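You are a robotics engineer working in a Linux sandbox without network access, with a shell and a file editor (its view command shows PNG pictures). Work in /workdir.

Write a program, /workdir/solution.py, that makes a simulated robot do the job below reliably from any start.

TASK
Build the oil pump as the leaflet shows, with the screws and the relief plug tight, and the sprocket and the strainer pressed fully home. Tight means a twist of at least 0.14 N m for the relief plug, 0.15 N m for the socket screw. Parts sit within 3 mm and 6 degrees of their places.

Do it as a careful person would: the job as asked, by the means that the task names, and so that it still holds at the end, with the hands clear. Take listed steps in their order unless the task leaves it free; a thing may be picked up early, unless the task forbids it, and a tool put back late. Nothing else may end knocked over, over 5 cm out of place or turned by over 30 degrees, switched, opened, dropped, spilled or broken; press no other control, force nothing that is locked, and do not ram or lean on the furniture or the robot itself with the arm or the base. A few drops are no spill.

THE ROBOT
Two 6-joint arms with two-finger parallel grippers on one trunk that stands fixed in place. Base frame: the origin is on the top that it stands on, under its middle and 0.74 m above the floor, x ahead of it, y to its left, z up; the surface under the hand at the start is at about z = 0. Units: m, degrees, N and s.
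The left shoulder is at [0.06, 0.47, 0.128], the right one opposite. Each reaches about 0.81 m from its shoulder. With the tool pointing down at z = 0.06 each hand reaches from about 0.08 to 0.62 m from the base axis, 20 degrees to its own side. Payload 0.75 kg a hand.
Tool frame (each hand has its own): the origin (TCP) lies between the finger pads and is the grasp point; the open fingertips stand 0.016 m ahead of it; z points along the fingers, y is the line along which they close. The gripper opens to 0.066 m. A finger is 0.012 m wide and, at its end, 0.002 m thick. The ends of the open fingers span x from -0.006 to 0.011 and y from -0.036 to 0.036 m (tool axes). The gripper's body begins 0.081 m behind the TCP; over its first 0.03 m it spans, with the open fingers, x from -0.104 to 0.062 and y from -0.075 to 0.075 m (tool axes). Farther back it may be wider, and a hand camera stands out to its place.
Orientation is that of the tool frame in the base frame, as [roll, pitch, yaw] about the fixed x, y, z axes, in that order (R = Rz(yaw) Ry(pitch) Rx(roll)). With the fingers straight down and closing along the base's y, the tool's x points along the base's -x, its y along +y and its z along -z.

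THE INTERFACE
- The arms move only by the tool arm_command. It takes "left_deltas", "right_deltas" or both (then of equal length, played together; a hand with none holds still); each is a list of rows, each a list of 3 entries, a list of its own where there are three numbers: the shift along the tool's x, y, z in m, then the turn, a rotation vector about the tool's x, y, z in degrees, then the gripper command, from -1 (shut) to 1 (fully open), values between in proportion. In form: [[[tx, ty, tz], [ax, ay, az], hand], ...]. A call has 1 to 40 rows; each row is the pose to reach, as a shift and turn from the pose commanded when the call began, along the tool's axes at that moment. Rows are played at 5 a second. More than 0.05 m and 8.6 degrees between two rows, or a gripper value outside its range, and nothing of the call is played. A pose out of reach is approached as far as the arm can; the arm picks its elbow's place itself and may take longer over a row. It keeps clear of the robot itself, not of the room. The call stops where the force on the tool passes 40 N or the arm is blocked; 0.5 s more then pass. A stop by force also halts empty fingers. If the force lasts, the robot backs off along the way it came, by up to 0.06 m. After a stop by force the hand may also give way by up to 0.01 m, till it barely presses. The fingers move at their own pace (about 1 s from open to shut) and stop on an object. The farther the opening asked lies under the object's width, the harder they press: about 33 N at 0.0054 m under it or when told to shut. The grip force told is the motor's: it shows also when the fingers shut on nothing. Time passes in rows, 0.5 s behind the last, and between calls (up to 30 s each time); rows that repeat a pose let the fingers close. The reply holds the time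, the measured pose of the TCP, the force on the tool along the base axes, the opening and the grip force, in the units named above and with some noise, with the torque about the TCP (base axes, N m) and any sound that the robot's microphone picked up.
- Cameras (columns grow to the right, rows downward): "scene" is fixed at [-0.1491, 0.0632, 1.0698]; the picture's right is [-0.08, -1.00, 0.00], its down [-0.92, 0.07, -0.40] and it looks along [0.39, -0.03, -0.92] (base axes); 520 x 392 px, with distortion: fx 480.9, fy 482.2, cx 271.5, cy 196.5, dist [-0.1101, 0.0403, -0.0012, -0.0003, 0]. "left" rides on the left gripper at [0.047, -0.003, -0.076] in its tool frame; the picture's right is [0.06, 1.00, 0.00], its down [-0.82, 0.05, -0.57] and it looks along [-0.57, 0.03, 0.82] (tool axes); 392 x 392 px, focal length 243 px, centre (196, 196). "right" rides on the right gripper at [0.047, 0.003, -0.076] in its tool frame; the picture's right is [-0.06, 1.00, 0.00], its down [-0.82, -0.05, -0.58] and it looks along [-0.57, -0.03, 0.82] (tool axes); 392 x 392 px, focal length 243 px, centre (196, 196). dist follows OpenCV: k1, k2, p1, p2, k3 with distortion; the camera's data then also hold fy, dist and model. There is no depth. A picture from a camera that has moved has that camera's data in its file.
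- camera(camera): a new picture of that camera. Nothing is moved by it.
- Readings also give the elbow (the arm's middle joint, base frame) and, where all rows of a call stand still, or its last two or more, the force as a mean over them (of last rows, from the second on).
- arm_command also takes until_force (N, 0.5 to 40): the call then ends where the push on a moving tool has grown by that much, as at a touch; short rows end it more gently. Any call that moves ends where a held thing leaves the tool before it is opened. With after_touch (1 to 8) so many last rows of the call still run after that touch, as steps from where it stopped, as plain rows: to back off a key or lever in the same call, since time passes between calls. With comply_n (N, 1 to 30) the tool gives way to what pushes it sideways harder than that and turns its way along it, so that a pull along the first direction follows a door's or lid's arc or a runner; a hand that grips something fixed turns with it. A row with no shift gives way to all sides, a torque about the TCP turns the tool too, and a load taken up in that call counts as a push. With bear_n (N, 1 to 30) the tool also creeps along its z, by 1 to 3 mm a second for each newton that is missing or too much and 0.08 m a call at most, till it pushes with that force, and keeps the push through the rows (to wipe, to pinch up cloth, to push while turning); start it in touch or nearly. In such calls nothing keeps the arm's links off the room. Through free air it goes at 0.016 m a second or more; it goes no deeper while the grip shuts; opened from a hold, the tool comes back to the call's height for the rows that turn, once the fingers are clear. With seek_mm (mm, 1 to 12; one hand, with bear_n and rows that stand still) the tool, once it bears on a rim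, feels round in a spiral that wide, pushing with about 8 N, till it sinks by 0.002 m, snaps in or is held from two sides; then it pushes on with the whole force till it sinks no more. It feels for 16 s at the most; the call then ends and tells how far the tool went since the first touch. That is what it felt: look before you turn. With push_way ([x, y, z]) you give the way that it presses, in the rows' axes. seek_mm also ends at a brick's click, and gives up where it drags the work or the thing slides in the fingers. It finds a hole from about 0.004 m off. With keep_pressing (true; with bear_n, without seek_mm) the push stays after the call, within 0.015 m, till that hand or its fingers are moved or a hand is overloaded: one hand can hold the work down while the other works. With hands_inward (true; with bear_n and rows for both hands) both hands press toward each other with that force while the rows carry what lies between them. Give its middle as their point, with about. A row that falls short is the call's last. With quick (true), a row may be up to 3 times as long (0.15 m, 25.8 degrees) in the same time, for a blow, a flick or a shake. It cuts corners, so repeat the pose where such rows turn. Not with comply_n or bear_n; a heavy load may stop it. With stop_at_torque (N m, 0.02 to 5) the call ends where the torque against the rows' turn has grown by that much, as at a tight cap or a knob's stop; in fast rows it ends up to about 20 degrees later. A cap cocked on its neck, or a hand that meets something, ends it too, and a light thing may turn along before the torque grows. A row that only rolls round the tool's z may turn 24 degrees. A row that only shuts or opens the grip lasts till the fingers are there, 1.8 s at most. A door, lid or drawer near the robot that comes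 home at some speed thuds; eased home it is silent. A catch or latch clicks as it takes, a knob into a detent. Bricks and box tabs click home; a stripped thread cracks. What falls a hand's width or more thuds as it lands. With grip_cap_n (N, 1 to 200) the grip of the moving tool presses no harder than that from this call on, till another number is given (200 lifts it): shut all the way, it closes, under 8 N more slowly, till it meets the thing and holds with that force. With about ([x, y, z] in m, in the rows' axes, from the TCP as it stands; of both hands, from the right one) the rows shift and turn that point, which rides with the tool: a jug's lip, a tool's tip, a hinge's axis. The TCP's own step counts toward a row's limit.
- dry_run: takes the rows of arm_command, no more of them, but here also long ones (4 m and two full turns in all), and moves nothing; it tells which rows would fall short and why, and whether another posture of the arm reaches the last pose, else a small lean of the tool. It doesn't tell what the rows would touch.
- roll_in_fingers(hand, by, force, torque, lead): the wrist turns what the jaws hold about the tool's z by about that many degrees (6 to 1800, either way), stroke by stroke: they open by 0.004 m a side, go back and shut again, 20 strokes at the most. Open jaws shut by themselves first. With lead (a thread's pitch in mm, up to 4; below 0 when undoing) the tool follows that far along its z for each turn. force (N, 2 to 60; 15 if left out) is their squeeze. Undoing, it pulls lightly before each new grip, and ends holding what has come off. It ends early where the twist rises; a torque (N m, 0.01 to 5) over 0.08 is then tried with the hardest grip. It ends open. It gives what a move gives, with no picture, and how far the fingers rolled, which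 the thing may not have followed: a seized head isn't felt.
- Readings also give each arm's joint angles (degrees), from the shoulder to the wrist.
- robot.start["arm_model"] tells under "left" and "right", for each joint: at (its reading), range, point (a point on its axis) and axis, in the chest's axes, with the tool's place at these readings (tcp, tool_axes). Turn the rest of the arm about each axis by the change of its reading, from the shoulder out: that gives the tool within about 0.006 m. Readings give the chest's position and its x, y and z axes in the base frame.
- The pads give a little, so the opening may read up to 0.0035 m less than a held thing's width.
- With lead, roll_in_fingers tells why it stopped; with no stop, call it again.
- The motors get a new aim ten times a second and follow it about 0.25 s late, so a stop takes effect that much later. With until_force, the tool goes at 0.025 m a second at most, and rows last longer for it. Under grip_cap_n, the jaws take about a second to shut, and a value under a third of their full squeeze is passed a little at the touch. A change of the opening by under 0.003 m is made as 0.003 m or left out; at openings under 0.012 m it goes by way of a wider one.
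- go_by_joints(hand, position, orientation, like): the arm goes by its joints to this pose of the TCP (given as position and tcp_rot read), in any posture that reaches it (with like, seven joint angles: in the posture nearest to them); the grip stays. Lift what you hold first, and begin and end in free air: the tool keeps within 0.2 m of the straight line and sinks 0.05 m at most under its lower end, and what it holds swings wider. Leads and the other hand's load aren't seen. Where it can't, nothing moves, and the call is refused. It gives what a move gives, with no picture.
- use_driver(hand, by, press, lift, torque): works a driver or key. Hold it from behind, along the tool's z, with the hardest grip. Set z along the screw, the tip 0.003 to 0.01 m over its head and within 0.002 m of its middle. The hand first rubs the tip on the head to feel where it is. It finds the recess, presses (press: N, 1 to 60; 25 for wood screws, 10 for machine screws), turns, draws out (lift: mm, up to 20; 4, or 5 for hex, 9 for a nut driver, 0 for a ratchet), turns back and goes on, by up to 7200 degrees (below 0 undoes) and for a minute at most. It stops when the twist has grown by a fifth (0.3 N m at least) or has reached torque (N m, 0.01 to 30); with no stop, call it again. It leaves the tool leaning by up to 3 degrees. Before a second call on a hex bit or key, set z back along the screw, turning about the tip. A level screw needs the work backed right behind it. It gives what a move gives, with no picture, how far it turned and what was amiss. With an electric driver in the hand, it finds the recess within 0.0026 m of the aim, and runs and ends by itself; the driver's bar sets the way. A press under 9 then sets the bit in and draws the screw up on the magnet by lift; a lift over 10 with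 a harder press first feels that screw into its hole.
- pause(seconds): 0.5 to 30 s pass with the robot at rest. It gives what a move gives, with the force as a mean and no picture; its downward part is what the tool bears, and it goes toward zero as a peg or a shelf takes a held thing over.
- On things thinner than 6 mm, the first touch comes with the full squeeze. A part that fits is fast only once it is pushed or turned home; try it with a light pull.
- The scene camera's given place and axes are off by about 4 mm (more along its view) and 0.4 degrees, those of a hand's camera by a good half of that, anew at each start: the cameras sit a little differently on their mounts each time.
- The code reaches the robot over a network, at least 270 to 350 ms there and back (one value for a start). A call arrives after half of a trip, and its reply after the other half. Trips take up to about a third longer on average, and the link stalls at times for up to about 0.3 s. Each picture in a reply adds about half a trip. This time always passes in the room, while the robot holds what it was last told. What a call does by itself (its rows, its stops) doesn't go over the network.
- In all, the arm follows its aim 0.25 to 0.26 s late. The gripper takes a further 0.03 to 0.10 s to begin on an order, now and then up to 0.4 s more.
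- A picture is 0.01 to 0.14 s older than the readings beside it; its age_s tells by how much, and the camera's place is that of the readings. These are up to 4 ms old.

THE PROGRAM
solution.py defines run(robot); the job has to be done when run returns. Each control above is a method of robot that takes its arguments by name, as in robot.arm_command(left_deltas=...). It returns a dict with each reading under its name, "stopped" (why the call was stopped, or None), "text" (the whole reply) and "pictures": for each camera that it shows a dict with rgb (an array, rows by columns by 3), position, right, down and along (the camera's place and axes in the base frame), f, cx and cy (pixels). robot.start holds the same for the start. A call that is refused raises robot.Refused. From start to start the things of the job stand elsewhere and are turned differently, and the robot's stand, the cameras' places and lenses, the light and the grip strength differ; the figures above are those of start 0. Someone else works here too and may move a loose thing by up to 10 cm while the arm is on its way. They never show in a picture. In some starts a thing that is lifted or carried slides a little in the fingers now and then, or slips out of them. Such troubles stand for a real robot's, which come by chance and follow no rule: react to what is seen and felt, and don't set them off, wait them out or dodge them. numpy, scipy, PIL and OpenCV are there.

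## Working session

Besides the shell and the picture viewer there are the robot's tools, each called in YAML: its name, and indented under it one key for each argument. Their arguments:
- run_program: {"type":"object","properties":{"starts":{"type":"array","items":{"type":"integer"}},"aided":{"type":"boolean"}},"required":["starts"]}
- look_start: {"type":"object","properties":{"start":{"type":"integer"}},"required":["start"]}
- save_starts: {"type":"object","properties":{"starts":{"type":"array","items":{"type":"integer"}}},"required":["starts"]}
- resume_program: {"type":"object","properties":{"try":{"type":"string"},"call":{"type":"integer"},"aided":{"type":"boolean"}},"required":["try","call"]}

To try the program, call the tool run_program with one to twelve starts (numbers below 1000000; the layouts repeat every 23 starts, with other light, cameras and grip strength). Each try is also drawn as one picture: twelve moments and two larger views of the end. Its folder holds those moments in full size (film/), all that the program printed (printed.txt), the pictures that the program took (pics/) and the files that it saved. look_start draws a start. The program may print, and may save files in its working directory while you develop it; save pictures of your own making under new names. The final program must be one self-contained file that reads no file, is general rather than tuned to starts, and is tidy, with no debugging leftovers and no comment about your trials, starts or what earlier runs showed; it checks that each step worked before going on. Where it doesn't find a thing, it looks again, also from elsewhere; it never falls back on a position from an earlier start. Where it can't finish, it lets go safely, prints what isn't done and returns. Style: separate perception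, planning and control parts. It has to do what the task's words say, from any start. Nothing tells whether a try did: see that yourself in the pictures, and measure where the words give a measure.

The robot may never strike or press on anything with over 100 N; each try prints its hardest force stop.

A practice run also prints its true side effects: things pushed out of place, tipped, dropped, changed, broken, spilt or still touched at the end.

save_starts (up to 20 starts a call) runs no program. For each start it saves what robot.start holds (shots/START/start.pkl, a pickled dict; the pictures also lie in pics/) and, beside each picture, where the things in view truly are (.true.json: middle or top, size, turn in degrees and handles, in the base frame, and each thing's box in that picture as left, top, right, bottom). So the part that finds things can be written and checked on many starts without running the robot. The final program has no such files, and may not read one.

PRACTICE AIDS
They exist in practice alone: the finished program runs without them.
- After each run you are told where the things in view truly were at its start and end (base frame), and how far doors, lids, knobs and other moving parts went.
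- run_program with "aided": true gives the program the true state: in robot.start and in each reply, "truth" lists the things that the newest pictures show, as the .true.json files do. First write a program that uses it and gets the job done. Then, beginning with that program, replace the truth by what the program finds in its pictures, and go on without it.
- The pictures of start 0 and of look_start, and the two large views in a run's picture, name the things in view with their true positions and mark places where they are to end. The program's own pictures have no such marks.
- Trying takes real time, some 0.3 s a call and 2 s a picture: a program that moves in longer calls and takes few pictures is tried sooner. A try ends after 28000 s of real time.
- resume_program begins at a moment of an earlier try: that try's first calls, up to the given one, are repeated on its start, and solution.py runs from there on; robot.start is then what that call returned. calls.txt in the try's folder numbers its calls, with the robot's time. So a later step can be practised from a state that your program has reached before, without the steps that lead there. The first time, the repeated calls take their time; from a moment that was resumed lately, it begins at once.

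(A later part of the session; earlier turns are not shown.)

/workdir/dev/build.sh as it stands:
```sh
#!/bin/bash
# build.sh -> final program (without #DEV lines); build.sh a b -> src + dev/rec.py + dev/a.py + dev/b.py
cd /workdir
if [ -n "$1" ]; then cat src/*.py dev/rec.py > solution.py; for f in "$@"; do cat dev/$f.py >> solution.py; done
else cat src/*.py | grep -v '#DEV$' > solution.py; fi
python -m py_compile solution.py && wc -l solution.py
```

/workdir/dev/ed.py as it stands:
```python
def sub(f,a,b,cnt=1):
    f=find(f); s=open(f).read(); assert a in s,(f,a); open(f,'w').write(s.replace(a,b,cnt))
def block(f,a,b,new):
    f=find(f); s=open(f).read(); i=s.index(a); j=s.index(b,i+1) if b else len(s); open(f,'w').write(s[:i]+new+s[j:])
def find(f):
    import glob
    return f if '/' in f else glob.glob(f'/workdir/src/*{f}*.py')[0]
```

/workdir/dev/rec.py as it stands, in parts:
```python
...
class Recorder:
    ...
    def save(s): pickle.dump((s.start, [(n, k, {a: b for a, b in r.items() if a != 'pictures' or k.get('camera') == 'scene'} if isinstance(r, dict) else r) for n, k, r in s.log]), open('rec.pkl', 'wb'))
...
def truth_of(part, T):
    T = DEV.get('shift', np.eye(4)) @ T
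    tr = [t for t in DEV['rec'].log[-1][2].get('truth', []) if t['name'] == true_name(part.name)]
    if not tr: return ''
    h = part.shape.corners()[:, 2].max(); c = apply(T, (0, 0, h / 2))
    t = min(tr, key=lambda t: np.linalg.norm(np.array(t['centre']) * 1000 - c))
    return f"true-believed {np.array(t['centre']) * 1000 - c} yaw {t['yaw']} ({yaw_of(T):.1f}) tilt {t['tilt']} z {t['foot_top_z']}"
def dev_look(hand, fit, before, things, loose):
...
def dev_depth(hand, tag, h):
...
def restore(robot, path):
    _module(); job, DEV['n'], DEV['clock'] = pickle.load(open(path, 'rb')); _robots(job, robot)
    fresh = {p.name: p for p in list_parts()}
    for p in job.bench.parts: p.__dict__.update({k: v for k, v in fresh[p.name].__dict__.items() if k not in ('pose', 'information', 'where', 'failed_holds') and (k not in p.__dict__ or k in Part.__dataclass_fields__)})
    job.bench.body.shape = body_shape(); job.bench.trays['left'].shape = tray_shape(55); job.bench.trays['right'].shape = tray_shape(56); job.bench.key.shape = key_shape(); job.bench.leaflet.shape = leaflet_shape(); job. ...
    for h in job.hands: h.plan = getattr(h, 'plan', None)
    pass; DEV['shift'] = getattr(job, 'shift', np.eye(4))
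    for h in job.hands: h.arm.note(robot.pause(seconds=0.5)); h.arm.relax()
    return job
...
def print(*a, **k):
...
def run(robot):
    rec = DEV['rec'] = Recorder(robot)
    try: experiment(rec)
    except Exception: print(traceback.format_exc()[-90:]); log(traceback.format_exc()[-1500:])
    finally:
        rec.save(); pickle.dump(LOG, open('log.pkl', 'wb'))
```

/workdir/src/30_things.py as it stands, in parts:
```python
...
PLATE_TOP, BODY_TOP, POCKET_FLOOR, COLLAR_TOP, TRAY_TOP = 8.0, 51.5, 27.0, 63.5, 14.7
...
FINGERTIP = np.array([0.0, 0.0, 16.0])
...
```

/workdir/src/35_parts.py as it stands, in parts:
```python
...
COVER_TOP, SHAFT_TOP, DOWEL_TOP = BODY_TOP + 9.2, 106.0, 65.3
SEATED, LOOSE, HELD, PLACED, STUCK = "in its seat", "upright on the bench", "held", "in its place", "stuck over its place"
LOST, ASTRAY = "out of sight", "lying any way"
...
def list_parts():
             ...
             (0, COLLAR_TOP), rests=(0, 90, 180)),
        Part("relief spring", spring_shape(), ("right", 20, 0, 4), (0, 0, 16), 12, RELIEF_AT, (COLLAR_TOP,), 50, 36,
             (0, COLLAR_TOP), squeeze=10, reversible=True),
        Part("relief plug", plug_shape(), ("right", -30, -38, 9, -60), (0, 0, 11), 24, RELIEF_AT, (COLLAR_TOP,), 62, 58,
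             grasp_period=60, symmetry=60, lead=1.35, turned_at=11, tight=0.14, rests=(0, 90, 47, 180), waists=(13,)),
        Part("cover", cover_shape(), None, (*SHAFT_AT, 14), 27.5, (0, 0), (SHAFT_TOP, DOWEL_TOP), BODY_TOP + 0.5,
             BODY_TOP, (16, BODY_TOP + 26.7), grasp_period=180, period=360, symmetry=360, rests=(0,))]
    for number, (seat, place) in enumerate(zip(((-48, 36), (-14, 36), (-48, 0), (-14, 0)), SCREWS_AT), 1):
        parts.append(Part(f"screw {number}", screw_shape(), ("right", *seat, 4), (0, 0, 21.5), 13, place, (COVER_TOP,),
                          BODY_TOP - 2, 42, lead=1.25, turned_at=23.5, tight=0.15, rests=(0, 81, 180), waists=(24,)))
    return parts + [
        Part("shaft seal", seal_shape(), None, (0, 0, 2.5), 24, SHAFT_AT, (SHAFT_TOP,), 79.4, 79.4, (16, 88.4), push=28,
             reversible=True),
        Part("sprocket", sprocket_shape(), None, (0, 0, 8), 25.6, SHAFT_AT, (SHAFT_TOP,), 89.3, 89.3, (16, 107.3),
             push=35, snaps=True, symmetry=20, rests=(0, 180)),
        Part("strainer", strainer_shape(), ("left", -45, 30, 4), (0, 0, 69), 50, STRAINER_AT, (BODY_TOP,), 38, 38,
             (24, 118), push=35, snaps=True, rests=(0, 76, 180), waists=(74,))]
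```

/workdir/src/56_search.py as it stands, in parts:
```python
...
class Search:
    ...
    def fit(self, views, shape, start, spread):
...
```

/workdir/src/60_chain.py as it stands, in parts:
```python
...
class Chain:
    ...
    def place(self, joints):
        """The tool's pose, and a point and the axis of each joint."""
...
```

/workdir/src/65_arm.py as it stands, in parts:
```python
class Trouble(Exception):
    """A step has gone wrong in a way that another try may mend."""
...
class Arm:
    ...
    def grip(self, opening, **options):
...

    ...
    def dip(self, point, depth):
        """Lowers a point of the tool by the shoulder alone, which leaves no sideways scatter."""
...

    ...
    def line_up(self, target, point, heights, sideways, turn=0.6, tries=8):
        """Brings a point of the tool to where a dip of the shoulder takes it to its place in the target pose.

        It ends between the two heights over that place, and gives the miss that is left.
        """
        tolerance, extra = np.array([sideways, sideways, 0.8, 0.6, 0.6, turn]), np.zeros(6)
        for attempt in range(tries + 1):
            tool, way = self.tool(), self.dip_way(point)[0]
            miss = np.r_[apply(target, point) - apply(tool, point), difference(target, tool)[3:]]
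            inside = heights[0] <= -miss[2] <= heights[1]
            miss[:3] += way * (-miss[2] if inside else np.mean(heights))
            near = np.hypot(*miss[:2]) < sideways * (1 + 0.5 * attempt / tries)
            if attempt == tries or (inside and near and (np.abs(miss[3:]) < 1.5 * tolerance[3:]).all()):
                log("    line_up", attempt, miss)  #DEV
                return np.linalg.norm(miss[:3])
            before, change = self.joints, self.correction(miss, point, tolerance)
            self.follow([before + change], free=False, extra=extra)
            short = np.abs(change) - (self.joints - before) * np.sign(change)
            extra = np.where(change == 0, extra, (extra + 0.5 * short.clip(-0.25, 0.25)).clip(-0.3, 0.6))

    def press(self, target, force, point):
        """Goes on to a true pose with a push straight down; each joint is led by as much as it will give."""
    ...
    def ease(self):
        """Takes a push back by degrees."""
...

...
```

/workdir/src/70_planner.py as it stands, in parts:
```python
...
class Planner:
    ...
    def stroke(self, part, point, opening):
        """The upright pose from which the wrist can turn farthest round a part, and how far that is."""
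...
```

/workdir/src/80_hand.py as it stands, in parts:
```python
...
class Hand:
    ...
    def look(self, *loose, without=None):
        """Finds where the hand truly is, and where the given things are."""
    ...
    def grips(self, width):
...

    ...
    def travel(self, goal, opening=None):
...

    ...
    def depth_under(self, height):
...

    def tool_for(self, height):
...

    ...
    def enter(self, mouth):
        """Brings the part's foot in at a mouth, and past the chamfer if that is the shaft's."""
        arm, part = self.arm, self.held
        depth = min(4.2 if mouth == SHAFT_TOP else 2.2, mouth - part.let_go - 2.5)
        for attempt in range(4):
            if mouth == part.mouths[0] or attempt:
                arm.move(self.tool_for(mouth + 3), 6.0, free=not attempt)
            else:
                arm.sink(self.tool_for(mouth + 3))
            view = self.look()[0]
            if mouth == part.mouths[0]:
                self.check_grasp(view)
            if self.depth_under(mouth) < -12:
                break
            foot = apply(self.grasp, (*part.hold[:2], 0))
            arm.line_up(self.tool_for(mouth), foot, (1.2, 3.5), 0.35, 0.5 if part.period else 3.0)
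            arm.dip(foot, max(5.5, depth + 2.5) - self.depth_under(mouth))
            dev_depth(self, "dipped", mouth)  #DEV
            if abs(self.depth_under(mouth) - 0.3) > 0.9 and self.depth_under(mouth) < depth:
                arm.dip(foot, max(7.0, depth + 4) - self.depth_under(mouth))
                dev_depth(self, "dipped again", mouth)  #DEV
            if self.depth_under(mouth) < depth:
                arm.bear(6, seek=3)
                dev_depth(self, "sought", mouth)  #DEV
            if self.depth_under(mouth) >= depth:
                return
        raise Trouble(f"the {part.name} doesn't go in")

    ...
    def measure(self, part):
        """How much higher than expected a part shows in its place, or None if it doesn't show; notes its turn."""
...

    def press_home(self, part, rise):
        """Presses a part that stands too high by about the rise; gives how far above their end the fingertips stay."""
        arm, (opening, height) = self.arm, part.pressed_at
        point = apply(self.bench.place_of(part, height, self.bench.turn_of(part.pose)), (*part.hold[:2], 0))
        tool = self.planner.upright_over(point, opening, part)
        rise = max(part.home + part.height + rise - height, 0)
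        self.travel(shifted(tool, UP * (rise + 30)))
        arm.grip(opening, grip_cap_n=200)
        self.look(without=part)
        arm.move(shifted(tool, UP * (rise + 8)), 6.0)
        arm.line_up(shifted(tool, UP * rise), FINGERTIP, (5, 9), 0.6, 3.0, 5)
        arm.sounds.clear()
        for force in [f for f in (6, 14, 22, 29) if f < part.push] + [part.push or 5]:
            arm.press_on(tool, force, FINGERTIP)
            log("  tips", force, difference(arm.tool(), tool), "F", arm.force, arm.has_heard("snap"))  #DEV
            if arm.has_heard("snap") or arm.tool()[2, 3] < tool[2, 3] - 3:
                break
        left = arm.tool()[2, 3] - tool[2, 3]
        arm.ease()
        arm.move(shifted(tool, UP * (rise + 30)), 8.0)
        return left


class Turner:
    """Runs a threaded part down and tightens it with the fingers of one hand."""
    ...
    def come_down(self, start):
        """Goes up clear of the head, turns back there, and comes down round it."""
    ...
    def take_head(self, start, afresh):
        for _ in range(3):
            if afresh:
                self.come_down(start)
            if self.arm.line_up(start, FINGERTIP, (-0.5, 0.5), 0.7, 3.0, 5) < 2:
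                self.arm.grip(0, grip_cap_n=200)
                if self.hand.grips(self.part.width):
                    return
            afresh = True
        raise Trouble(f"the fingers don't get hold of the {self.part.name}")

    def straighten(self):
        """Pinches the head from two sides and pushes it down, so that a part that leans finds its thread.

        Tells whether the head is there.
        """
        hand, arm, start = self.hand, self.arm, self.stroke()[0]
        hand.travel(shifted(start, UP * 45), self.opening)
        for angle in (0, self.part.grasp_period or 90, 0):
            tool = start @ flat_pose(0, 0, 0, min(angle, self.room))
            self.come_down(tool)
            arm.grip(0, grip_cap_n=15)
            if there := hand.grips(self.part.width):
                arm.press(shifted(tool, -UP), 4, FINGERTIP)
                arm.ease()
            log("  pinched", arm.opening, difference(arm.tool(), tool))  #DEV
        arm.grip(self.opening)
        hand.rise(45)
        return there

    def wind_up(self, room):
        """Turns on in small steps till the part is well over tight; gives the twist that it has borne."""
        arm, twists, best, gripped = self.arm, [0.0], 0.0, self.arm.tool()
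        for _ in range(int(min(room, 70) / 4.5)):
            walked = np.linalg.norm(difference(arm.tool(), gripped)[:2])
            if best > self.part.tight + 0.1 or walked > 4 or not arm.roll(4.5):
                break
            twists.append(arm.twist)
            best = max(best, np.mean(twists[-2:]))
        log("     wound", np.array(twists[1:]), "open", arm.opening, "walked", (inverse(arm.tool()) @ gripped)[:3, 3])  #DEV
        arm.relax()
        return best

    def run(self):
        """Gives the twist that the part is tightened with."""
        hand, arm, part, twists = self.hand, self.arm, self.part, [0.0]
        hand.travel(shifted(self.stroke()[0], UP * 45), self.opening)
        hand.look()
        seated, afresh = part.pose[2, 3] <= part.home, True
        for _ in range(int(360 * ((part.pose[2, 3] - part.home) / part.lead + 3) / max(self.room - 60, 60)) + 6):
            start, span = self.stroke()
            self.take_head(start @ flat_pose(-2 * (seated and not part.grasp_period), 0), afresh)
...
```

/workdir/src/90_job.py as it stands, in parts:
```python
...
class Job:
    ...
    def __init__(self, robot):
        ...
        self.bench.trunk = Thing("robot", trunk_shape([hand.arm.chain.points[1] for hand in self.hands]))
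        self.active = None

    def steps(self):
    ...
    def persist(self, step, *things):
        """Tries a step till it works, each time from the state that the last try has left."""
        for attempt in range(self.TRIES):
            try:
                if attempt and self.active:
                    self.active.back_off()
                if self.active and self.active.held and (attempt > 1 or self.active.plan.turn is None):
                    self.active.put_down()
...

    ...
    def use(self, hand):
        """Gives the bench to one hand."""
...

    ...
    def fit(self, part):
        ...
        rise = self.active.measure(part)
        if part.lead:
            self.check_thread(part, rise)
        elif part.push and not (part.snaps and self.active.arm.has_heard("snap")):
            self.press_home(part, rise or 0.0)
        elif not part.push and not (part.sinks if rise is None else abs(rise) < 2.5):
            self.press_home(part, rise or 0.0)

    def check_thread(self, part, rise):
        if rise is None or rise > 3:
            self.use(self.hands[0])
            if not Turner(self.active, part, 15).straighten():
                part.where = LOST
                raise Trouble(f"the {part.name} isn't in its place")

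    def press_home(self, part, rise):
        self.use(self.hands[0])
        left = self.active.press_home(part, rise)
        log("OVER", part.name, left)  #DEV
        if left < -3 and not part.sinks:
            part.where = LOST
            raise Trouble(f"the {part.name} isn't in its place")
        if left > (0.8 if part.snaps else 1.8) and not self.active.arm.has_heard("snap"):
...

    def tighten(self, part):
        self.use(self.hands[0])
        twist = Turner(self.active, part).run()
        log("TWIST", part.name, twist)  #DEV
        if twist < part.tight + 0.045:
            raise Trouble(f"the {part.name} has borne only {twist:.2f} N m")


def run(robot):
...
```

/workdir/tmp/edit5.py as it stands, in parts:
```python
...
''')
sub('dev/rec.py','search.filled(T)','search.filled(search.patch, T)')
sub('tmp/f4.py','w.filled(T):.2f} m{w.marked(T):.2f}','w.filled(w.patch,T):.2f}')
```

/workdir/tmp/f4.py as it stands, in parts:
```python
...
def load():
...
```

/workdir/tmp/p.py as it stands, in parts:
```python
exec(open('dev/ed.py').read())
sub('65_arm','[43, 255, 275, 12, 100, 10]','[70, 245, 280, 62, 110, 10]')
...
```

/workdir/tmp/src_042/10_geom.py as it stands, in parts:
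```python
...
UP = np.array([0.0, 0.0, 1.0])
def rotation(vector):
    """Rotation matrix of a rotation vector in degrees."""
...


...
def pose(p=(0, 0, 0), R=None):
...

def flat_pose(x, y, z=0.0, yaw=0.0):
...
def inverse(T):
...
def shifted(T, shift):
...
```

```bash
cd /workdir && cat dev/tr.py; cat > tmp/t1.py <<'E'
import pickle,sys,numpy as np
run,lo,hi=sys.argv[1],int(sys.argv[2]),int(sys.argv[3]); at=np.array([float(x) for x in sys.argv[4].split(',')])
st,log=pickle.load(open(f'runs/{run}/rec.pkl','rb')); last=None
for i,(n,k,r) in enumerate(log,1):
    if lo<=i<=hi and isinstance(r,dict) and 'truth' in r:
        for t in r['truth']:
            if t['name']=='socket screw' and np.linalg.norm(np.array(t['centre'][:2])*1000-at)<15:
                s=(t['centre'],t['yaw'],t['tilt'],t['foot_top_z'])
                if s!=last: print(i,n,s); last=s
E
python tmp/t1.py 043_start9 480 950 284,50; echo; python tmp/t1.py 043_start18 540 620 284,50;  awk '$1>=530 && $1<=585' runs/043_start18/log.txt | grep -E 'screw|pressed|lowered|dipped|sought' | grep -v look# | sed -E 's/  +/ /g; s/true-believed/t-b/' | cut -c1-190; echo; awk '$1>=745 && $1<=782' runs/043_start9/log.txt | grep -vE 'route' | sed -E 's/  +/ /g; s/true-believed/t-b/' | cut -c1-130; grep -n -A9 "^def screw_shape" src/30_things.py
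```

```text
import pickle,sys,glob,numpy as np
run,name,side,a,b=sys.argv[1:6]
start,L=pickle.load(open(glob.glob(f'/workdir/runs/{run}/rec.pkl')[0],'rb'))
L=[l for l in L if isinstance(l[2],dict)]
off=int(sys.argv[6]) if len(sys.argv)>6 else 0
for i in range(int(a),int(b)+1):
    n,k,r=L[i-1-off]; ts=[t for t in r.get('truth',[]) if t['name']==name]
    print(i,n[:6],len(k.get(side+'_deltas',[])),{x:y for x,y in k.items() if x in('bear_n','seek_mm')} or '',*[f"{[round(1000*c) for c in t['centre']]} y{t['yaw']:.0f} t{t['tilt']}" for t in ts],np.round(np.array(r.get(side+'_position',[0]))*1000,1),r.get(side+'_ft_force',''),r.get(side+'_opening',''),r.get('heard',''))
480 arm_command ([0.284, 0.049, 0.077], 91.0, 1, [0.063, 0.091])
481 arm_command ([0.283, 0.05, 0.077], 91.0, 1, [0.063, 0.092])
482 arm_command ([0.283, 0.05, 0.078], 91.0, 1, [0.064, 0.092])
483 arm_command ([0.285, 0.05, 0.077], 91.0, 1, [0.063, 0.091])
484 arm_command ([0.285, 0.05, 0.077], 91.0, 1, [0.063, 0.092])
485 arm_command ([0.285, 0.049, 0.068], 91.0, 0, [0.054, 0.082])
486 arm_command ([0.282, 0.052, 0.065], 105.0, 19, [0.049, 0.081])
487 arm_command ([0.282, 0.052, 0.065], 105.0, 19, [0.049, 0.08])
488 arm_command ([0.282, 0.051, 0.065], 105.0, 18, [0.049, 0.081])
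489 arm_command ([0.283, 0.052, 0.064], 108.0, 16, [0.048, 0.08])
498 arm_command ([0.284, 0.052, 0.064], 118.0, 15, [0.048, 0.08])
499 arm_command ([0.284, 0.052, 0.064], 121.0, 14, [0.048, 0.079])
501 arm_command ([0.284, 0.052, 0.064], 122.0, 14, [0.048, 0.079])
506 arm_command ([0.285, 0.051, 0.064], 105.0, 9, [0.049, 0.079])
507 arm_command ([0.286, 0.05, 0.064], 105.0, 9, [0.049, 0.079])
508 arm_command ([0.286, 0.05, 0.064], 106.0, 8, [0.049, 0.079])
509 arm_command ([0.285, 0.052, 0.064], 109.0, 13, [0.048, 0.079])
514 arm_command ([0.284, 0.052, 0.064], 127.0, 12, [0.048, 0.079])
515 arm_command ([0.284, 0.052, 0.064], 128.0, 12, [0.048, 0.079])
517 arm_command ([0.284, 0.052, 0.064], 110.0, 17, [0.048, 0.08])
723 arm_command ([0.283, 0.052, 0.064], 104.0, 19, [0.049, 0.079])
724 arm_command ([0.284, 0.052, 0.064], 72.0, 17, [0.048, 0.08])
726 arm_command ([0.284, 0.052, 0.064], 71.0, 17, [0.048, 0.08])
733 arm_command ([0.284, 0.052, 0.064], 69.0, 16, [0.048, 0.08])
734 arm_command ([0.284, 0.052, 0.064], 65.0, 16, [0.048, 0.08])
735 arm_command ([0.284, 0.052, 0.064], 61.0, 16, [0.048, 0.08])
736 arm_command ([0.284, 0.052, 0.064], 56.0, 16, [0.048, 0.08])
737 arm_command ([0.284, 0.052, 0.064], 52.0, 16, [0.048, 0.08])
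738 arm_command ([0.284, 0.052, 0.064], 47.0, 16, [0.048, 0.08])
739 arm_command ([0.284, 0.052, 0.064], 43.0, 16, [0.048, 0.08])
740 arm_command ([0.284, 0.052, 0.064], 38.0, 16, [0.048, 0.08])
741 arm_command ([0.284, 0.052, 0.064], 34.0, 16, [0.048, 0.08])
742 arm_command ([0.284, 0.052, 0.064], 29.0, 16, [0.048, 0.08])
743 arm_command ([0.285, 0.052, 0.064], 25.0, 16, [0.048, 0.08])
744 arm_command ([0.285, 0.052, 0.064], 21.0, 16, [0.048, 0.08])
745 arm_command ([0.285, 0.052, 0.065], 16.0, 16, [0.049, 0.081])
746 arm_command ([0.285, 0.052, 0.065], 12.0, 16, [0.049, 0.081])
747 arm_command ([0.285, 0.052, 0.065], 7.0, 16, [0.049, 0.081])
748 arm_command ([0.285, 0.052, 0.065], 3.0, 16, [0.049, 0.081])
750 arm_command ([0.286, 0.052, 0.064], 0.0, 16, [0.048, 0.08])
755 arm_command ([0.286, 0.051, 0.064], 1.0, 16, [0.048, 0.08])
759 arm_command ([0.286, 0.051, 0.064], 2.0, 16, [0.048, 0.08])
760 arm_command ([0.286, 0.05, 0.064], 1.0, 17, [0.048, 0.079])
761 arm_command ([0.286, 0.051, 0.064], 0.0, 17, [0.048, 0.08])
765 arm_command ([0.286, 0.05, 0.064], 1.0, 17, [0.048, 0.079])
766 arm_command ([0.286, 0.05, 0.064], 0.0, 17, [0.048, 0.079])
767 arm_command ([0.286, 0.051, 0.064], 0.0, 17, [0.048, 0.08])
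768 arm_command ([0.286, 0.05, 0.064], 0.0, 17, [0.048, 0.079])
770 arm_command ([0.286, 0.051, 0.064], 0.0, 17, [0.048, 0.079])
772 arm_command ([0.286, 0.051, 0.064], 0.0, 16, [0.048, 0.08])
775 arm_command ([0.286, 0.05, 0.064], 1.0, 17, [0.048, 0.079])
776 arm_command ([0.286, 0.051, 0.064], 1.0, 16, [0.048, 0.08])
777 arm_command ([0.286, 0.051, 0.064], 0.0, 16, [0.048, 0.08])
778 arm_command ([0.286, 0.051, 0.064], 0.0, 17, [0.048, 0.079])
779 arm_command ([0.286, 0.05, 0.064], 0.0, 17, [0.048, 0.079])
788 arm_command ([0.286, 0.05, 0.064], 1.0, 17, [0.048, 0.079])
789 arm_command ([0.286, 0.051, 0.064], 0.0, 17, [0.048, 0.079])
790 arm_command ([0.286, 0.05, 0.064], 0.0, 17, [0.048, 0.079])
791 arm_command ([0.286, 0.051, 0.064], 0.0, 17, [0.048, 0.08])
792 arm_command ([0.286, 0.051, 0.064], 0.0, 17, [0.048, 0.079])
793 arm_command ([0.286, 0.05, 0.064], 0.0, 17, [0.048, 0.079])
795 arm_command ([0.286, 0.051, 0.064], 0.0, 17, [0.048, 0.079])
798 arm_command ([0.286, 0.05, 0.064], 1.0, 17, [0.048, 0.079])
799 arm_command ([0.286, 0.05, 0.064], 0.0, 17, [0.048, 0.079])
801 arm_command ([0.286, 0.051, 0.064], 0.0, 17, [0.048, 0.079])
803 arm_command ([0.286, 0.05, 0.064], 0.0, 17, [0.048, 0.079])
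813 arm_command ([0.286, 0.051, 0.064], 0.0, 17, [0.048, 0.079])
821 arm_command ([0.286, 0.05, 0.064], 1.0, 17, [0.048, 0.079])
822 arm_command ([0.286, 0.051, 0.064], 1.0, 17, [0.048, 0.079])
823 arm_command ([0.286, 0.05, 0.064], 1.0, 17, [0.048, 0.079])
825 arm_command ([0.286, 0.05, 0.064], 0.0, 17, [0.048, 0.079])
828 arm_command ([0.286, 0.051, 0.064], 0.0, 17, [0.048, 0.079])
831 arm_command ([0.286, 0.05, 0.064], 0.0, 17, [0.048, 0.079])
833 arm_command ([0.286, 0.051, 0.064], 0.0, 17, [0.048, 0.079])
834 arm_command ([0.286, 0.05, 0.064], 1.0, 17, [0.048, 0.079])
835 arm_command ([0.286, 0.05, 0.064], 0.0, 17, [0.048, 0.079])
836 arm_command ([0.286, 0.051, 0.064], 0.0, 17, [0.048, 0.08])
841 arm_command ([0.286, 0.05, 0.064], 0.0, 17, [0.048, 0.079])
842 arm_command ([0.286, 0.051, 0.064], 0.0, 17, [0.048, 0.08])
844 arm_command ([0.286, 0.051, 0.064], 0.0, 17, [0.048, 0.079])
845 arm_command ([0.286, 0.051, 0.064], 0.0, 17, [0.048, 0.08])
846 arm_command ([0.286, 0.05, 0.064], 0.0, 17, [0.048, 0.079])
848 arm_command ([0.286, 0.051, 0.064], 0.0, 17, [0.048, 0.08])
854 arm_command ([0.286, 0.05, 0.064], 1.0, 17, [0.048, 0.079])
856 arm_command ([0.286, 0.05, 0.064], 0.0, 17, [0.048, 0.079])
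859 arm_command ([0.286, 0.051, 0.064], 0.0, 17, [0.048, 0.079])
864 arm_command ([0.286, 0.05, 0.064], 1.0, 17, [0.048, 0.079])
865 arm_command ([0.286, 0.05, 0.064], 0.0, 17, [0.048, 0.079])
868 arm_command ([0.286, 0.05, 0.064], -1.0, 17, [0.048, 0.079])
869 arm_command ([0.286, 0.05, 0.064], 0.0, 17, [0.048, 0.079])
877 arm_command ([0.286, 0.051, 0.064], 0.0, 17, [0.048, 0.079])
878 arm_command ([0.286, 0.051, 0.064], 0.0, 17, [0.048, 0.08])
879 arm_command ([0.286, 0.05, 0.064], 0.0, 17, [0.048, 0.079])
881 arm_command ([0.286, 0.051, 0.064], 0.0, 17, [0.048, 0.079])
887 arm_command ([0.286, 0.05, 0.064], 1.0, 18, [0.048, 0.079])
888 arm_command ([0.286, 0.05, 0.064], 1.0, 17, [0.048, 0.079])
889 arm_command ([0.286, 0.05, 0.064], 0.0, 17, [0.048, 0.079])
894 arm_command ([0.286, 0.051, 0.064], 0.0, 17, [0.048, 0.08])
897 arm_command ([0.286, 0.051, 0.064], 0.0, 17, [0.048, 0.079])
898 arm_command ([0.286, 0.051, 0.064], -1.0, 17, [0.048, 0.079])
899 arm_command ([0.286, 0.051, 0.064], 0.0, 17, [0.048, 0.079])
902 arm_command ([0.286, 0.05, 0.064], 0.0, 17, [0.048, 0.079])
904 arm_command ([0.286, 0.051, 0.064], 0.0, 17, [0.048, 0.079])
907 arm_command ([0.286, 0.05, 0.064], 0.0, 18, [0.048, 0.079])
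908 arm_command ([0.286, 0.05, 0.064], 0.0, 17, [0.048, 0.079])
909 arm_command ([0.286, 0.051, 0.064], 0.0, 17, [0.048, 0.079])
911 arm_command ([0.286, 0.05, 0.064], 0.0, 17, [0.048, 0.079])
912 arm_command ([0.286, 0.05, 0.064], 0.0, 18, [0.048, 0.079])
914 arm_command ([0.286, 0.05, 0.064], 0.0, 17, [0.048, 0.079])
920 arm_command ([0.286, 0.05, 0.064], 1.0, 18, [0.048, 0.079])
921 arm_command ([0.286, 0.05, 0.064], 0.0, 18, [0.048, 0.079])
924 arm_command ([0.286, 0.05, 0.064], 0.0, 17, [0.048, 0.079])
925 arm_command ([0.286, 0.05, 0.064], 0.0, 18, [0.048, 0.079])
932 arm_command ([0.286, 0.051, 0.064], 0.0, 17, [0.048, 0.079])
933 arm_command ([0.286, 0.05, 0.064], 0.0, 18, [0.048, 0.079])
937 arm_command ([0.286, 0.051, 0.064], 0.0, 17, [0.048, 0.079])
940 arm_command ([0.286, 0.05, 0.064], 0.0, 18, [0.048, 0.079])
947 arm_command ([0.286, 0.051, 0.064], 0.0, 18, [0.048, 0.079])

540 arm_command ([0.285, 0.049, 0.076], 91.0, 2, [0.061, 0.09])
541 arm_command ([0.285, 0.05, 0.073], 90.0, 2, [0.059, 0.087])
542 arm_command ([0.285, 0.05, 0.078], 90.0, 2, [0.064, 0.092])
543 arm_command ([0.285, 0.051, 0.078], 90.0, 2, [0.064, 0.093])
544 arm_command ([0.285, 0.05, 0.078], 91.0, 2, [0.064, 0.093])
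546 arm_command ([0.286, 0.05, 0.078], 91.0, 2, [0.064, 0.093])
547 arm_command ([0.287, 0.049, 0.079], 89.0, 2, [0.065, 0.094])
548 arm_command ([0.288, 0.05, 0.076], 89.0, 2, [0.062, 0.09])
550 arm_command ([0.283, 0.052, 0.064], 88.0, 16, [0.048, 0.08])
552 arm_command ([0.282, 0.051, 0.065], 90.0, 15, [0.049, 0.081])
554 arm_command ([0.283, 0.051, 0.064], 90.0, 15, [0.048, 0.08])
563 arm_command ([0.284, 0.052, 0.064], 85.0, 10, [0.048, 0.079])
564 arm_command ([0.284, 0.051, 0.064], 82.0, 9, [0.049, 0.079])
565 arm_command ([0.284, 0.052, 0.064], 82.0, 9, [0.049, 0.079])
566 arm_command ([0.284, 0.05, 0.064], 82.0, 0, [0.05, 0.078])
571 arm_command ([0.284, 0.05, 0.064], 82.0, 0, [0.049, 0.078])
572 arm_command ([0.284, 0.05, 0.063], 83.0, 0, [0.049, 0.077])
573 arm_command ([0.284, 0.05, 0.064], 83.0, 0, [0.05, 0.078])
579 arm_command ([0.284, 0.05, 0.064], 74.0, 0, [0.05, 0.078])
580 arm_command ([0.284, 0.05, 0.063], 74.0, 0, [0.049, 0.078])
581 arm_command ([0.284, 0.05, 0.064], 74.0, 0, [0.05, 0.078])
 531 1041 gripped screw 4 11.4 moved [-0.78 0.6 -0.08 -0.02 0.03 0.05]
 548 1076 dipped 60.7 [ 3.59 -0.54 0.67 -0.29 0.07 -1.06] F [2.4 3.6 5.6] open 11.4
 549 1078 dipped again 60.7 [ 3.76 0.07 0.79 -0.11 0.12 -1.06] F [ -6.1 -10.5 0.5] open 11.4
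 551 1090 sought 60.7 [ -1.31 4.47 -13.05 -0.34 0.19 -0.7 ] F [0.9 1.8 1.1] open 11.6
 552 1093 lowered 49.5 [-2.38 2.9 -0.78 0.29 -0.03 0.4 ] F [ 1. 6.3 -0.6] open 11.6
 556 1099 measured screw 4 [(0.14, -0.7), (0.28, 5.7), (0.28, 7.2), (0.25, 9.3)] t-b [-1.14 1.16 -5.21] yaw 90.0 (-179.7) tilt 15 z [0.048, 0.08]
 583 1157 CHECKPOINT 17 fit the screw 4 call 583

 748 1521 wound [ 0.02 0.03 0.04 0.04 0.02 0.06 -0. 0.03 0.02 -0.01 0. 0.04 0.04 -0.02 0.01] open 10.5 walked [0.98 0.54 0.9 ]
 749 1522 stroke 67.2 open 10.5 twist -0.02 z 49.28
 754 1531 look#122 (0.77, 545) [-0.07 0.06 0.02 -0. 0.01 -0. ] 
 760 1542 line_up 5 [-2.35 1.73 -3.65 0.95 0.14 0.23]
 764 1547 look#123 (0.76, 536) [-0.08 -0.03 0. -0. -0. -0. ] 
 770 1558 line_up 5 [-1.95 -0.1 -3.6 0.5 0.4 0.07]
 774 1563 look#124 (0.75, 535) [ 0.04 0.01 -0.07 -0.01 -0.01 -0.09] 
 780 1574 line_up 5 [-1.57 0.66 -3.81 0.38 0.41 0.14]
 780 1574 TROUBLE the fingers don't get hold of the screw 4 ['tighten', 'run', 'take_head']
 782 1580 stroke ...................................................................
96:def screw_shape():
97-    s = Shape().turned((3.2, 0), (3.9, 0.8), (3.9, 20)).turned((6.5, 20), (6.5, 27.4), (5.9, 28))
98-    return s.ring(0, 0, 3.9, 0.7, ANY, 0, 16).ring(0, 0, 6.5, 27.5, BRIGHT, 1).hole(0, 0, 3.1, 27.5, 12)
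99-
100-
101-def seal_shape():
102-    return Shape().cylinder(0, 0, 12, 0, 9).ring(0, 0, 12.3, 6.5, RED, 1, 30).ring(0, 0, 5.9, 6.5, RED, -1)
103-
104-
105-def sprocket_shape():
```

```bash
cd /workdir && awk '$1>=525 && $1<=548' runs/043_start18/log.txt | grep -vE 'route' | sed -E 's/  +/ /g; s/true-believed/t-b/' | cut -c1-140; python - <<'E'
import pickle,numpy as np
st,log=pickle.load(open('/workdir/runs/043_start18/rec.pkl','rb'))
for i in range(537,549):
    n,k,r=log[i-1]
    if n=='arm_command': print(i,len(k['right_deltas']),np.round(np.array(r['right_position'])*1000,1),r['right_joint angles'],r['right_ft_force'])
E
grep -h "^ *[0-9]* *[0-9]* screw . \(left\|right\) cost" runs/043_*/log.txt | sed -E 's/  +/ /g; s/\[ /[/' | awk '{print $4,$5,$10}' | sort | uniq -c
```

```text
 525 1030 look#105 (0.92, 157) [-0.1 0.32 0.13 0.01 0.06 0.04] 
 526 1032 line_up 1 [-0.46 1.3 0. -0.17 -0.15 0.14]
 530 1039 line_up 3 [-0.22 -0.15 0. -0. -0.29 0.19]
 531 1041 gripped screw 4 11.4 moved [-0.78 0.6 -0.08 -0.02 0.03 0.05]
 537 1057 look#106 (0.82, 330) [ 0.06 -0.13 0.1 0.02 0.01 -0.01] t-b [-0.35 0.48 -0.32] yaw 90.0 (179.9) tilt 2 z [0.084, 0.113]
 537 1057 grasp#107 0.53 16 [ 0.11 0.11 0.09 -0.08 0.11 -0.01]
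 539 1060 look#108 (0.77, 278) [-0.13 0.01 -0.03 -0.04 -0. -0.01] t-b [-0.04 0.27 0.18] yaw 90.0 (179.7) tilt 2 z [0.066, 0.094]
 539 1060 grasp#109 0.57 17 [ 0.02 0.07 0.06 -0.05 0.04 -0. ]
 547 1074 line_up 8 [-3.54 1.56 -2.11 -0.08 0.22 0.95]
 548 1076 dipped 60.7 [ 3.59 -0.54 0.67 -0.29 0.07 -1.06] F [2.4 3.6 5.6] open 11.4
538 8 [291.7  39.7 102. ] [61.4, 40.6, 0.0, 53.3, 11.9, 80.8, 121.1] [3.4, 6.2, 1.7]
540 5 [290.5  39.5  97.5] [61.2, 41.0, 0.0, 53.6, 12.6, 80.8, 119.7] [-1.8, -3.1, -2.3]
541 4 [290.   39.8  95.2] [61.2, 40.9, 0.0, 54.1, 12.8, 80.2, 120.3] [2.6, 3.8, -0.5]
542 4 [290.   39.6  99.8] [61.2, 40.5, 0.0, 54.0, 12.9, 80.3, 120.3] [-3.9, -5.1, -3.0]
543 4 [290.   40.1 100.2] [61.2, 40.5, 0.0, 54.0, 13.1, 80.2, 120.4] [2.0, 5.2, 1.9]
544 4 [290.1  40.  100.1] [61.2, 40.5, 0.0, 54.1, 13.1, 80.2, 119.9] [0.8, 3.4, -0.6]
545 4 [290.2  39.9 100.1] [61.1, 40.5, 0.0, 54.1, 13.1, 80.2, 119.9] [0.9, 3.6, 0.9]
546 4 [290.8  39.2 100.3] [61.0, 40.5, 0.0, 54.1, 13.2, 80.3, 119.7] [-2.6, -4.9, -1.2]
547 5 [292.2  38.6 101.4] [61.3, 40.4, 0.0, 53.7, 11.8, 80.6, 121.7] [-3.2, -6.8, -1.6]
548 7 [292.3  39.6  97.7] [61.3, 41.2, 0.0, 53.0, 11.9, 80.9, 121.9] [2.4, 3.6, 5.6]
      1 1 left -13.92
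      2 1 left -13.94
      1 1 left -13.98
      2 1 left -14.
      1 1 left -14.01
      1 1 left -14.02
      1 1 left -14.03
      1 1 left -14.06
      1 1 right -14.06
      1 2 right -0.
      1 2 right -0.01
      1 2 right -0.02
      2 2 right -0.03
      1 2 right -0.05
      2 2 right -13.99
      1 2 right 0.01
      1 2 right 0.04
      1 2 right 0.09
      1 3 left -23.98
      3 3 left -23.99
      1 3 left -24.
      1 3 left -24.02
      1 3 left -24.03
      1 3 left -24.06
      1 3 right -14.03
      1 3 right -23.91
      1 3 right -24.01
      1 3 right -24.03
      1 4 right -0.06
      1 4 right -13.91
      1 4 right -13.97
      3 4 right -13.99
      1 4 right -14.
      1 4 right -14.01
      1 4 right -14.03
      1 4 right -14.06
      1 4 right 0.03
```

```bash
cd /workdir && python - <<'E'
import glob,re,numpy as np,collections
S=collections.defaultdict(list)
for f in sorted(glob.glob('runs/043_*/log.txt')):
    part=None; lu=None
    for l in open(f):
        m=re.match(r'\s*\d+\s+\d+ (.+?) (left|right) cost',l)
        if m: part=re.sub(r' \d','',m[1])+' '+m[2][0]
        m=re.search(r'line_up (\d+) \[(.*)\]',l)
        if m: lu=(int(m[1]),np.array(m[2].split(),float))
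        if re.search(r'  dipped \d',l): S[part].append([lu[0],np.linalg.norm(lu[1][:3]),0,f[14:16]])
        if 'sought' in l: S[part][-1][2]=1
for p,v in S.items(): print(f"{p:18s} n={len(v):2d} tries {np.mean([a[0] for a in v]):.1f} sought {sum(a[2] for a in v):2d} misses>0.8:",[(round(a[1],1),a[2]) for a in v if a[1]>0.8].__repr__().replace('np.float64',''))
E
awk '$1>=438 && $1<=456' runs/043_start15/log.txt | grep -vE 'route' | sed -E 's/  +/ /g; s/true-believed/t-b/' | cut -c1-150;  awk '$1>=420 && $1<=431' runs/043_start2/log.txt | grep -vE 'route' | sed -E 's/  +/ /g; s/true-believed/t-b/' | cut -c1-150
```

```text
idler pin l        n=12 tries 3.1 sought  0 misses>0.8: [((0.8), 0)]
drive gear l       n=24 tries 3.9 sought  0 misses>0.8: [((0.8), 0)]
idler gear l       n=11 tries 4.3 sought  0 misses>0.8: []
dowel l            n=22 tries 3.4 sought  9 misses>0.8: []
relief piston r    n=11 tries 4.5 sought  0 misses>0.8: [((1.1), 0), ((1.2), 0)]
relief spring r    n=11 tries 3.4 sought  0 misses>0.8: [((1.2), 0)]
relief plug r      n=11 tries 4.7 sought  0 misses>0.8: [((1.3), 0), ((1.1), 0), ((1.7), 0)]
cover l            n=22 tries 4.6 sought  0 misses>0.8: [((0.9), 0), ((0.9), 0)]
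screw l            n=17 tries 4.1 sought  0 misses>0.8: [((1.6), 0)]
screw r            n=28 tries 5.5 sought  1 misses>0.8: [((2.0), 0), ((4.4), 1), ((1.3), 0), ((1.2), 0), ((0.9), 0), ((1.8), 0)]
shaft seal r       n= 9 tries 7.2 sought  9 misses>0.8: [((2.0), 1), ((1.7), 1), ((4.5), 1), ((2.3), 1), ((4.1), 1), ((1.0), 1)]
sprocket r         n=10 tries 5.3 sought  0 misses>0.8: [((1.0), 0), ((2.0), 0)]
strainer l         n=10 tries 4.7 sought  0 misses>0.8: []
shaft seal l       n= 1 tries 1.0 sought  0 misses>0.8: []
 442 906 look#101 (0.83, 398) [ 0.36 -0.22 -0.17 0.24 0.07 -0.03] t-b [-0.83 -0.05 0.78] yaw 120.0 (-150.2) tilt 0 z [0.086, 0.114]
 442 906 grasp#102 0.68 19 [ 0.09 -0.06 0.01 -0. 0.14 0. ]
 444 909 look#103 (0.85, 371) [ 0.17 -0.01 -0.07 0.02 0.02 -0. ] t-b [-0.49 -0.34 0.25] yaw 120.0 (-149.8) tilt 1 z [0.066, 0.095]
 444 909 grasp#104 0.68 19 [-0.01 0.01 -0.01 -0.06 0.02 -0.01]
 447 915 line_up 3 [ 0.19 -0.23 0. -0.15 -0.01 0.35]
 448 917 dipped 60.7 [-0.34 -0.85 -5.77 -0.78 0.27 -0.38] F [-0.7 -7.1 -3.1] open 11.9
 449 919 ! right {} stopped in row 4 (right hand): the force on the tool passed its limit at 40 N (the readings are from after the stop); the commande
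 450 920 TROUBLE the right arm was stopped: stopped in row 4 (right hand): the force on the tool passed its limit at 40 N (the readings are from after
 454 927 look#105 (0.83, 400) [-0.2 -0.06 0.02 0.03 -0.02 -0. ] t-b [-0.5 0.82 -0.32] yaw 118.0 (-150.2) tilt 0 z [0.085, 0.113]
 454 927 grasp#106 0.67 20 [ 0.55 0.07 0.14 -0.15 0.18 -0.01]
 456 930 look#107 (0.85, 374) [ 0.07 -0.09 0.01 0.01 -0. -0.01] t-b [ 0.02 -0.24 -0.37] yaw 118.0 (-150.0) tilt 0 z [0.065, 0.093]
 456 930 grasp#108 0.71 20 [ 0.01 0.01 0.01 -0.1 -0.03 -0.01]
 420 854 look#92 (0.89, 171) [0.39 0.18 0.11 0.06 0.07 0.04] 
 422 857 look#93 (0.85, 134) [ 0.13 -0.19 -0.03 0.02 -0.04 -0.02] 
 424 861 line_up 2 [1.14 0.24 0. 0.3 0.06 0.02]
 430 872 line_up 5 [ 1.05 3.73 -4.88 0.47 0.09 -0.24]
 430 872 TROUBLE the fingers don't get round the screw 3 ['fit', 'fetch', 'pick']
```

```bash
cd /workdir && python - <<'E'
import pickle,numpy as np
st,log=pickle.load(open('/workdir/runs/043_start15/rec.pkl','rb'))
for i in range(447,453):
    n,k,r=log[i-1]
    t=[(t['centre'],t['tilt'],t['foot_top_z']) for t in r['truth'] if t['name']=='socket screw' and t['centre'][2]>.06 and abs(t['centre'][0]-.234)<.01]
    print(i,n,np.round(np.array([x[0] for x in k.get('right_deltas',[])])*1000,1).tolist() if i==449 else '',np.round(np.array(r['right_position'])*1000,1),r['right_joint angles'],r['right_ft_force'],t)
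print(log[448][2]['stopped'])
E
grep -h "screw . \(left\|right\) cost" runs/043_start15/log.txt | cut -c1-110
```

```text
447 arm_command  [178.2  91.2  93.4] [75.4, 43.1, 0.0, 50.0, 7.8, 79.8, 118.3] [1.6, 5.4, 0.4] [([0.234, 0.09, 0.064], 0, [0.05, 0.078])]
448 arm_command  [178.2  90.2  84.5] [75.4, 44.0, 0.0, 50.1, 7.8, 79.8, 118.3] [-0.7, -7.1, -3.1] [([0.234, 0.09, 0.064], 0, [0.05, 0.078])]
449 arm_command [[0.6, -0.6, -6.3], [0.2, -0.5, -3.5], [-0.3, -0.5, -0.8], [-0.3, -0.5, -0.8], [-0.3, -0.5, -0.8], [-1.3, -0.1, 5.6]] [179.2  90.1  79.1] [75.2, 43.7, 0.0, 51.6, 8.1, 78.2, 118.0] [-1.7, -7.5, -7.1] [([0.234, 0.09, 0.064], 0, [0.05, 0.078])]
450 go_by_joints  [179.2  89.8  80.1] [75.2, 43.7, 0.0, 51.4, 8.0, 78.4, 118.0] [-0.1, -2.7, -1.3] [([0.234, 0.09, 0.064], 0, [0.05, 0.078])]
451 go_by_joints  [179.2  89.8  80.2] [75.3, 43.7, 0.0, 51.4, 8.0, 78.4, 118.0] [1.6, 7.2, 0.3] [([0.234, 0.09, 0.064], 0, [0.05, 0.078])]
452 arm_command  [179.   92.7 167.6] [75.4, 47.1, 0.0, 28.3, 7.9, 97.7, 122.1] [2.8, 10.1, 3.5] [([0.234, 0.09, 0.064], 0, [0.05, 0.078])]
stopped in row 4 (right hand): the force on the tool passed its limit at 40 N (the readings are from after the stop); the commanded pose is now the measured one
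 375    769 screw 1 right cost 1.31 tool [ 179.96  -14.06 -105.27] turn 150.0 tilt 0.0
 399    822 screw 2 right cost 0.0 tool [179.94  -0.03 -75.28] turn 330.0 tilt 0.0
 428    877 screw 3 right cost 1.16 tool [179.93 -14.03 -75.27] turn 210.0 tilt 0.0
 466    946 screw 4 right cost 0.32 tool [-179.96   -0.06  179.72] turn 75.0 tilt 0.0
```

```bash
cd /workdir; grep -n "def admits" src/65_arm.py; grep -n "^BODY_TOP\|COLLAR_TOP" src/30_things.py | head -3; cat dev/e2.py; python - <<'E'
exec(open('dev/ed.py').read())
sub('35_',"13, place, (COVER_TOP,),\n                          BODY_TOP - 2, 42,","13, place, (COVER_TOP, BODY_TOP),\n                          BODY_TOP - 2, 42,")
sub('80_',"""        depth = min(4.2 if mouth == SHAFT_TOP else 2.2, mouth - part.let_go - 2.5)
""","""        depth = 4.2 if mouth == SHAFT_TOP else 2.2
""")
sub('80_',"""            arm.line_up(self.tool_for(mouth), foot, (1.2, 3.5), 0.35, 0.5 if part.period else 3.0)
            arm.dip(foot, max(5.5, depth + 2.5) - self.depth_under(mouth))
            dev_depth(self, "dipped", mouth)  #DEV
""","""            for _ in range(3):
                if arm.line_up(self.tool_for(mouth), foot, (1.2, 4), 0.35, 0.5 if part.period else 3.0) < 1.1:
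                    break
            arm.dip(foot, max(5.5, depth + 2.5) - self.depth_under(mouth))
            dev_depth(self, "dipped", mouth)  #DEV
            if mouth - part.let_go < depth:
                return
""")
sub('80_',"Brings the part's foot in at a mouth, and past the chamfer if that is the shaft's.","Brings the part's foot in at a mouth: past the chamfer if that is the shaft's, just onto it if a thread's.")
block('80_',"    def straighten(self):","    def wind_up",'''    def hover(self):
        self.hand.travel(shifted(self.stroke()[0], UP * 45), self.opening)

    def straighten(self):
        """Pinches the head and rocks it under a light push, so that a part that leans finds its thread.

        Tells whether the head is there.
        """
        hand, arm, start, pivot = self.hand, self.arm, self.stroke()[0], pose(FINGERTIP + 17 * UP)
        self.hover()
        pinched = []
        for angle in (0, self.part.grasp_period or 90):
            tool = start @ flat_pose(0, 0, 0, min(angle, self.room))
            self.come_down(tool)
            arm.grip(0, grip_cap_n=15)
            pinched.append(hand.grips(self.part.width))
            for lean in (0, 6, 12, 4, -4, -12, -5, 0) if pinched[-1] else ():
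                arm.press(shifted(tool @ pivot @ pose(R=rotation((0, lean, 0))) @ inverse(pivot), -UP), 3, FINGERTIP)
                log("  rocked", lean, arm.opening, truth_of(self.part, self.part.pose))  #DEV
            arm.ease()
        arm.grip(self.opening)
        hand.rise(45)
        return any(pinched)

''')
sub('80_',"""        hand.travel(shifted(self.stroke()[0], UP * 45), self.opening)
        hand.look()
""","""        self.hover()
        hand.look()
""")
block('90_',"    def check_thread(self, part, rise):","    def press_home",'''    def check_thread(self, part, rise):
        """Rights a threaded part till it shows upright in its place."""
        for _ in range(3):
            if rise is not None and part.pose[2, 3] + rise < part.let_go + 3:
                part.pose = shifted(part.pose, UP * rise * (rise > 3))
                return
            self.use(self.hands[0])
            part.pose[2, 3] = part.let_go
            if not Turner(self.active, part, 15).straighten():
                part.where = LOST
                raise Trouble(f"the {part.name} isn't in its place")
            rise = self.active.measure(part)

''')
block('90_',"    def tighten(self, part):","        twist = Turner",'''    def tighten(self, part):
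        if part.where != PLACED:
            self.fit(part)
        self.use(self.hands[0])
        if self.attempt:
            Turner(self.active, part).hover()
            self.check_thread(part, self.active.measure(part))
''')
sub('90_',"        self.active = None\n","        self.active, self.attempt = None, 0\n")
sub('90_',"""        for attempt in range(self.TRIES):
            try:
                if attempt and self.active:""","""        for self.attempt in range(self.TRIES):
            try:
                if self.attempt and self.active:""")
sub('90_',"(attempt > 1 or","(self.attempt > 1 or")
sub('65_',"""            short = np.abs(change)""","""            DEV.setdefault('lu', []).append((self.side, attempt, before, change, extra, self.joints, miss))  #DEV
            short = np.abs(change)""")
sub('dev/rec.py',"rec.save(); pickle","rec.save(); pickle.dump(DEV.get('lu'), open('lu.pkl', 'wb')); pickle")
E
grep -n CHECKPOINT runs/043_start9/log.txt | sed -n 15,18p
```

```text
144:    def admits(self, tool):
5:PLATE_TOP, BODY_TOP, POCKET_FLOOR, COLLAR_TOP, TRAY_TOP = 8.0, 51.5, 27.0, 63.5, 14.7
28:    s.cylinder(*RELIEF_AT, 15, BODY_TOP, COLLAR_TOP).ring(*RELIEF_AT, 15.1, COLLAR_TOP, BRIGHT, 1, 30)
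def experiment(robot):
    job = restore(robot, RESUME); all_steps = job.steps; first = job.done
    steps = all_steps()[first:LAST]
    for k, step in enumerate(steps, first):
        if not job.persist(*step[1:]): print('FAILED', step[0]); break
        dev_step(job, step[0], k)
    else: print('OK')
297: 437    873 CHECKPOINT 15 fit the screw 2 call 437
316: 461    926 CHECKPOINT 16 fit the screw 3 call 461
345: 518   1048 CHECKPOINT 17 fit the screw 4 call 518
376: 586   1194 CHECKPOINT 18 tighten the screw 1 call 586
```

```bash
cd /workdir && python - <<'E'
exec(open('dev/ed.py').read())
sub('90_',"""        for self.attempt in range(self.TRIES):
            try:
                if self.attempt and self.active:""","""        for attempt in range(self.TRIES):
            self.retrying = attempt > 0
            try:
                if attempt and self.active:""")
sub('90_',"(self.attempt > 1 or","(attempt > 1 or")
sub('90_',"self.active, self.attempt = None, 0","self.active, self.retrying = None, False")
sub('90_',"        if self.attempt:\n","        if self.retrying:\n")
sub('90_',"""        if part.where != PLACED:
            self.fit(part)
        self.use(self.hands[0])
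        if self.retrying""","""        self.use(self.hands[0])
        if self.retrying""")
sub('90_',"""        if part.lead:
            self.check_thread(part, rise)
""","""        if part.lead:
            if not self.check_thread(part, rise):
                part.where = LOST
                raise Trouble(f"the {part.name} isn't in its place")
""")
block('90_',"    def check_thread(self, part, rise):","    def press_home",'''    def check_thread(self, part, rise):
        """Rights a threaded part till it shows upright in its place; tells whether it is there at all."""
        for attempt in range(3):
            if rise is not None and part.pose[2, 3] + rise < part.let_go + 3:
                part.pose = shifted(part.pose, UP * rise * (rise > 3))
                break
            self.use(self.hands[0])
            if not Turner(self.active, part, 15).straighten():
                return attempt > 0
            rise = self.active.measure(part)
        return True

''')
sub('80_',"""        hand, arm, start, pivot = self.hand, self.arm, self.stroke()[0], pose(FINGERTIP + 17 * UP)
        self.hover()
        pinched = []
        for angle in (0, self.part.grasp_period or 90):
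""","""        hand, arm, part, pinched = self.hand, self.arm, self.part, []
        start, pivot = shifted(self.stroke()[0], UP * (part.let_go - part.pose[2, 3])), pose(FINGERTIP + 17 * UP)
        self.hover()
        for angle in (0, part.grasp_period or 90):
""")
sub('80_',"pinched.append(hand.grips(self.part.width))","pinched.append(hand.grips(part.width))")
sub('80_',"""        hand.rise(45)
        return any(pinched)""","""        hand.rise(45)
        if any(pinched):
            part.pose = shifted(part.pose, UP * (part.let_go - part.pose[2, 3]))
        return any(pinched)""")
sub('dev/rec.py',"    for h in job.hands: h.plan = getattr(h, 'plan', None)\n","    for h in job.hands: h.plan = getattr(h, 'plan', None)\n    job.retrying = False\n")
E
cat > dev/e6.py <<'E'
def experiment(robot):
    job = restore(robot, '/workdir/runs/043_start9/cp_17.pkl'); job.retrying = True
    job.tighten(job.bench.part('screw 4')); print('OK')
E
dev/build.sh e6; grep -nE "^ *(517|518|519)\b" runs/043_start9/calls.txt | cut -c1-100
```

```text
2546 solution.py
517:517 1045.6 s arm_command
518:518 1048.1 s arm_command
519:519 1052.3 s arm_command
```

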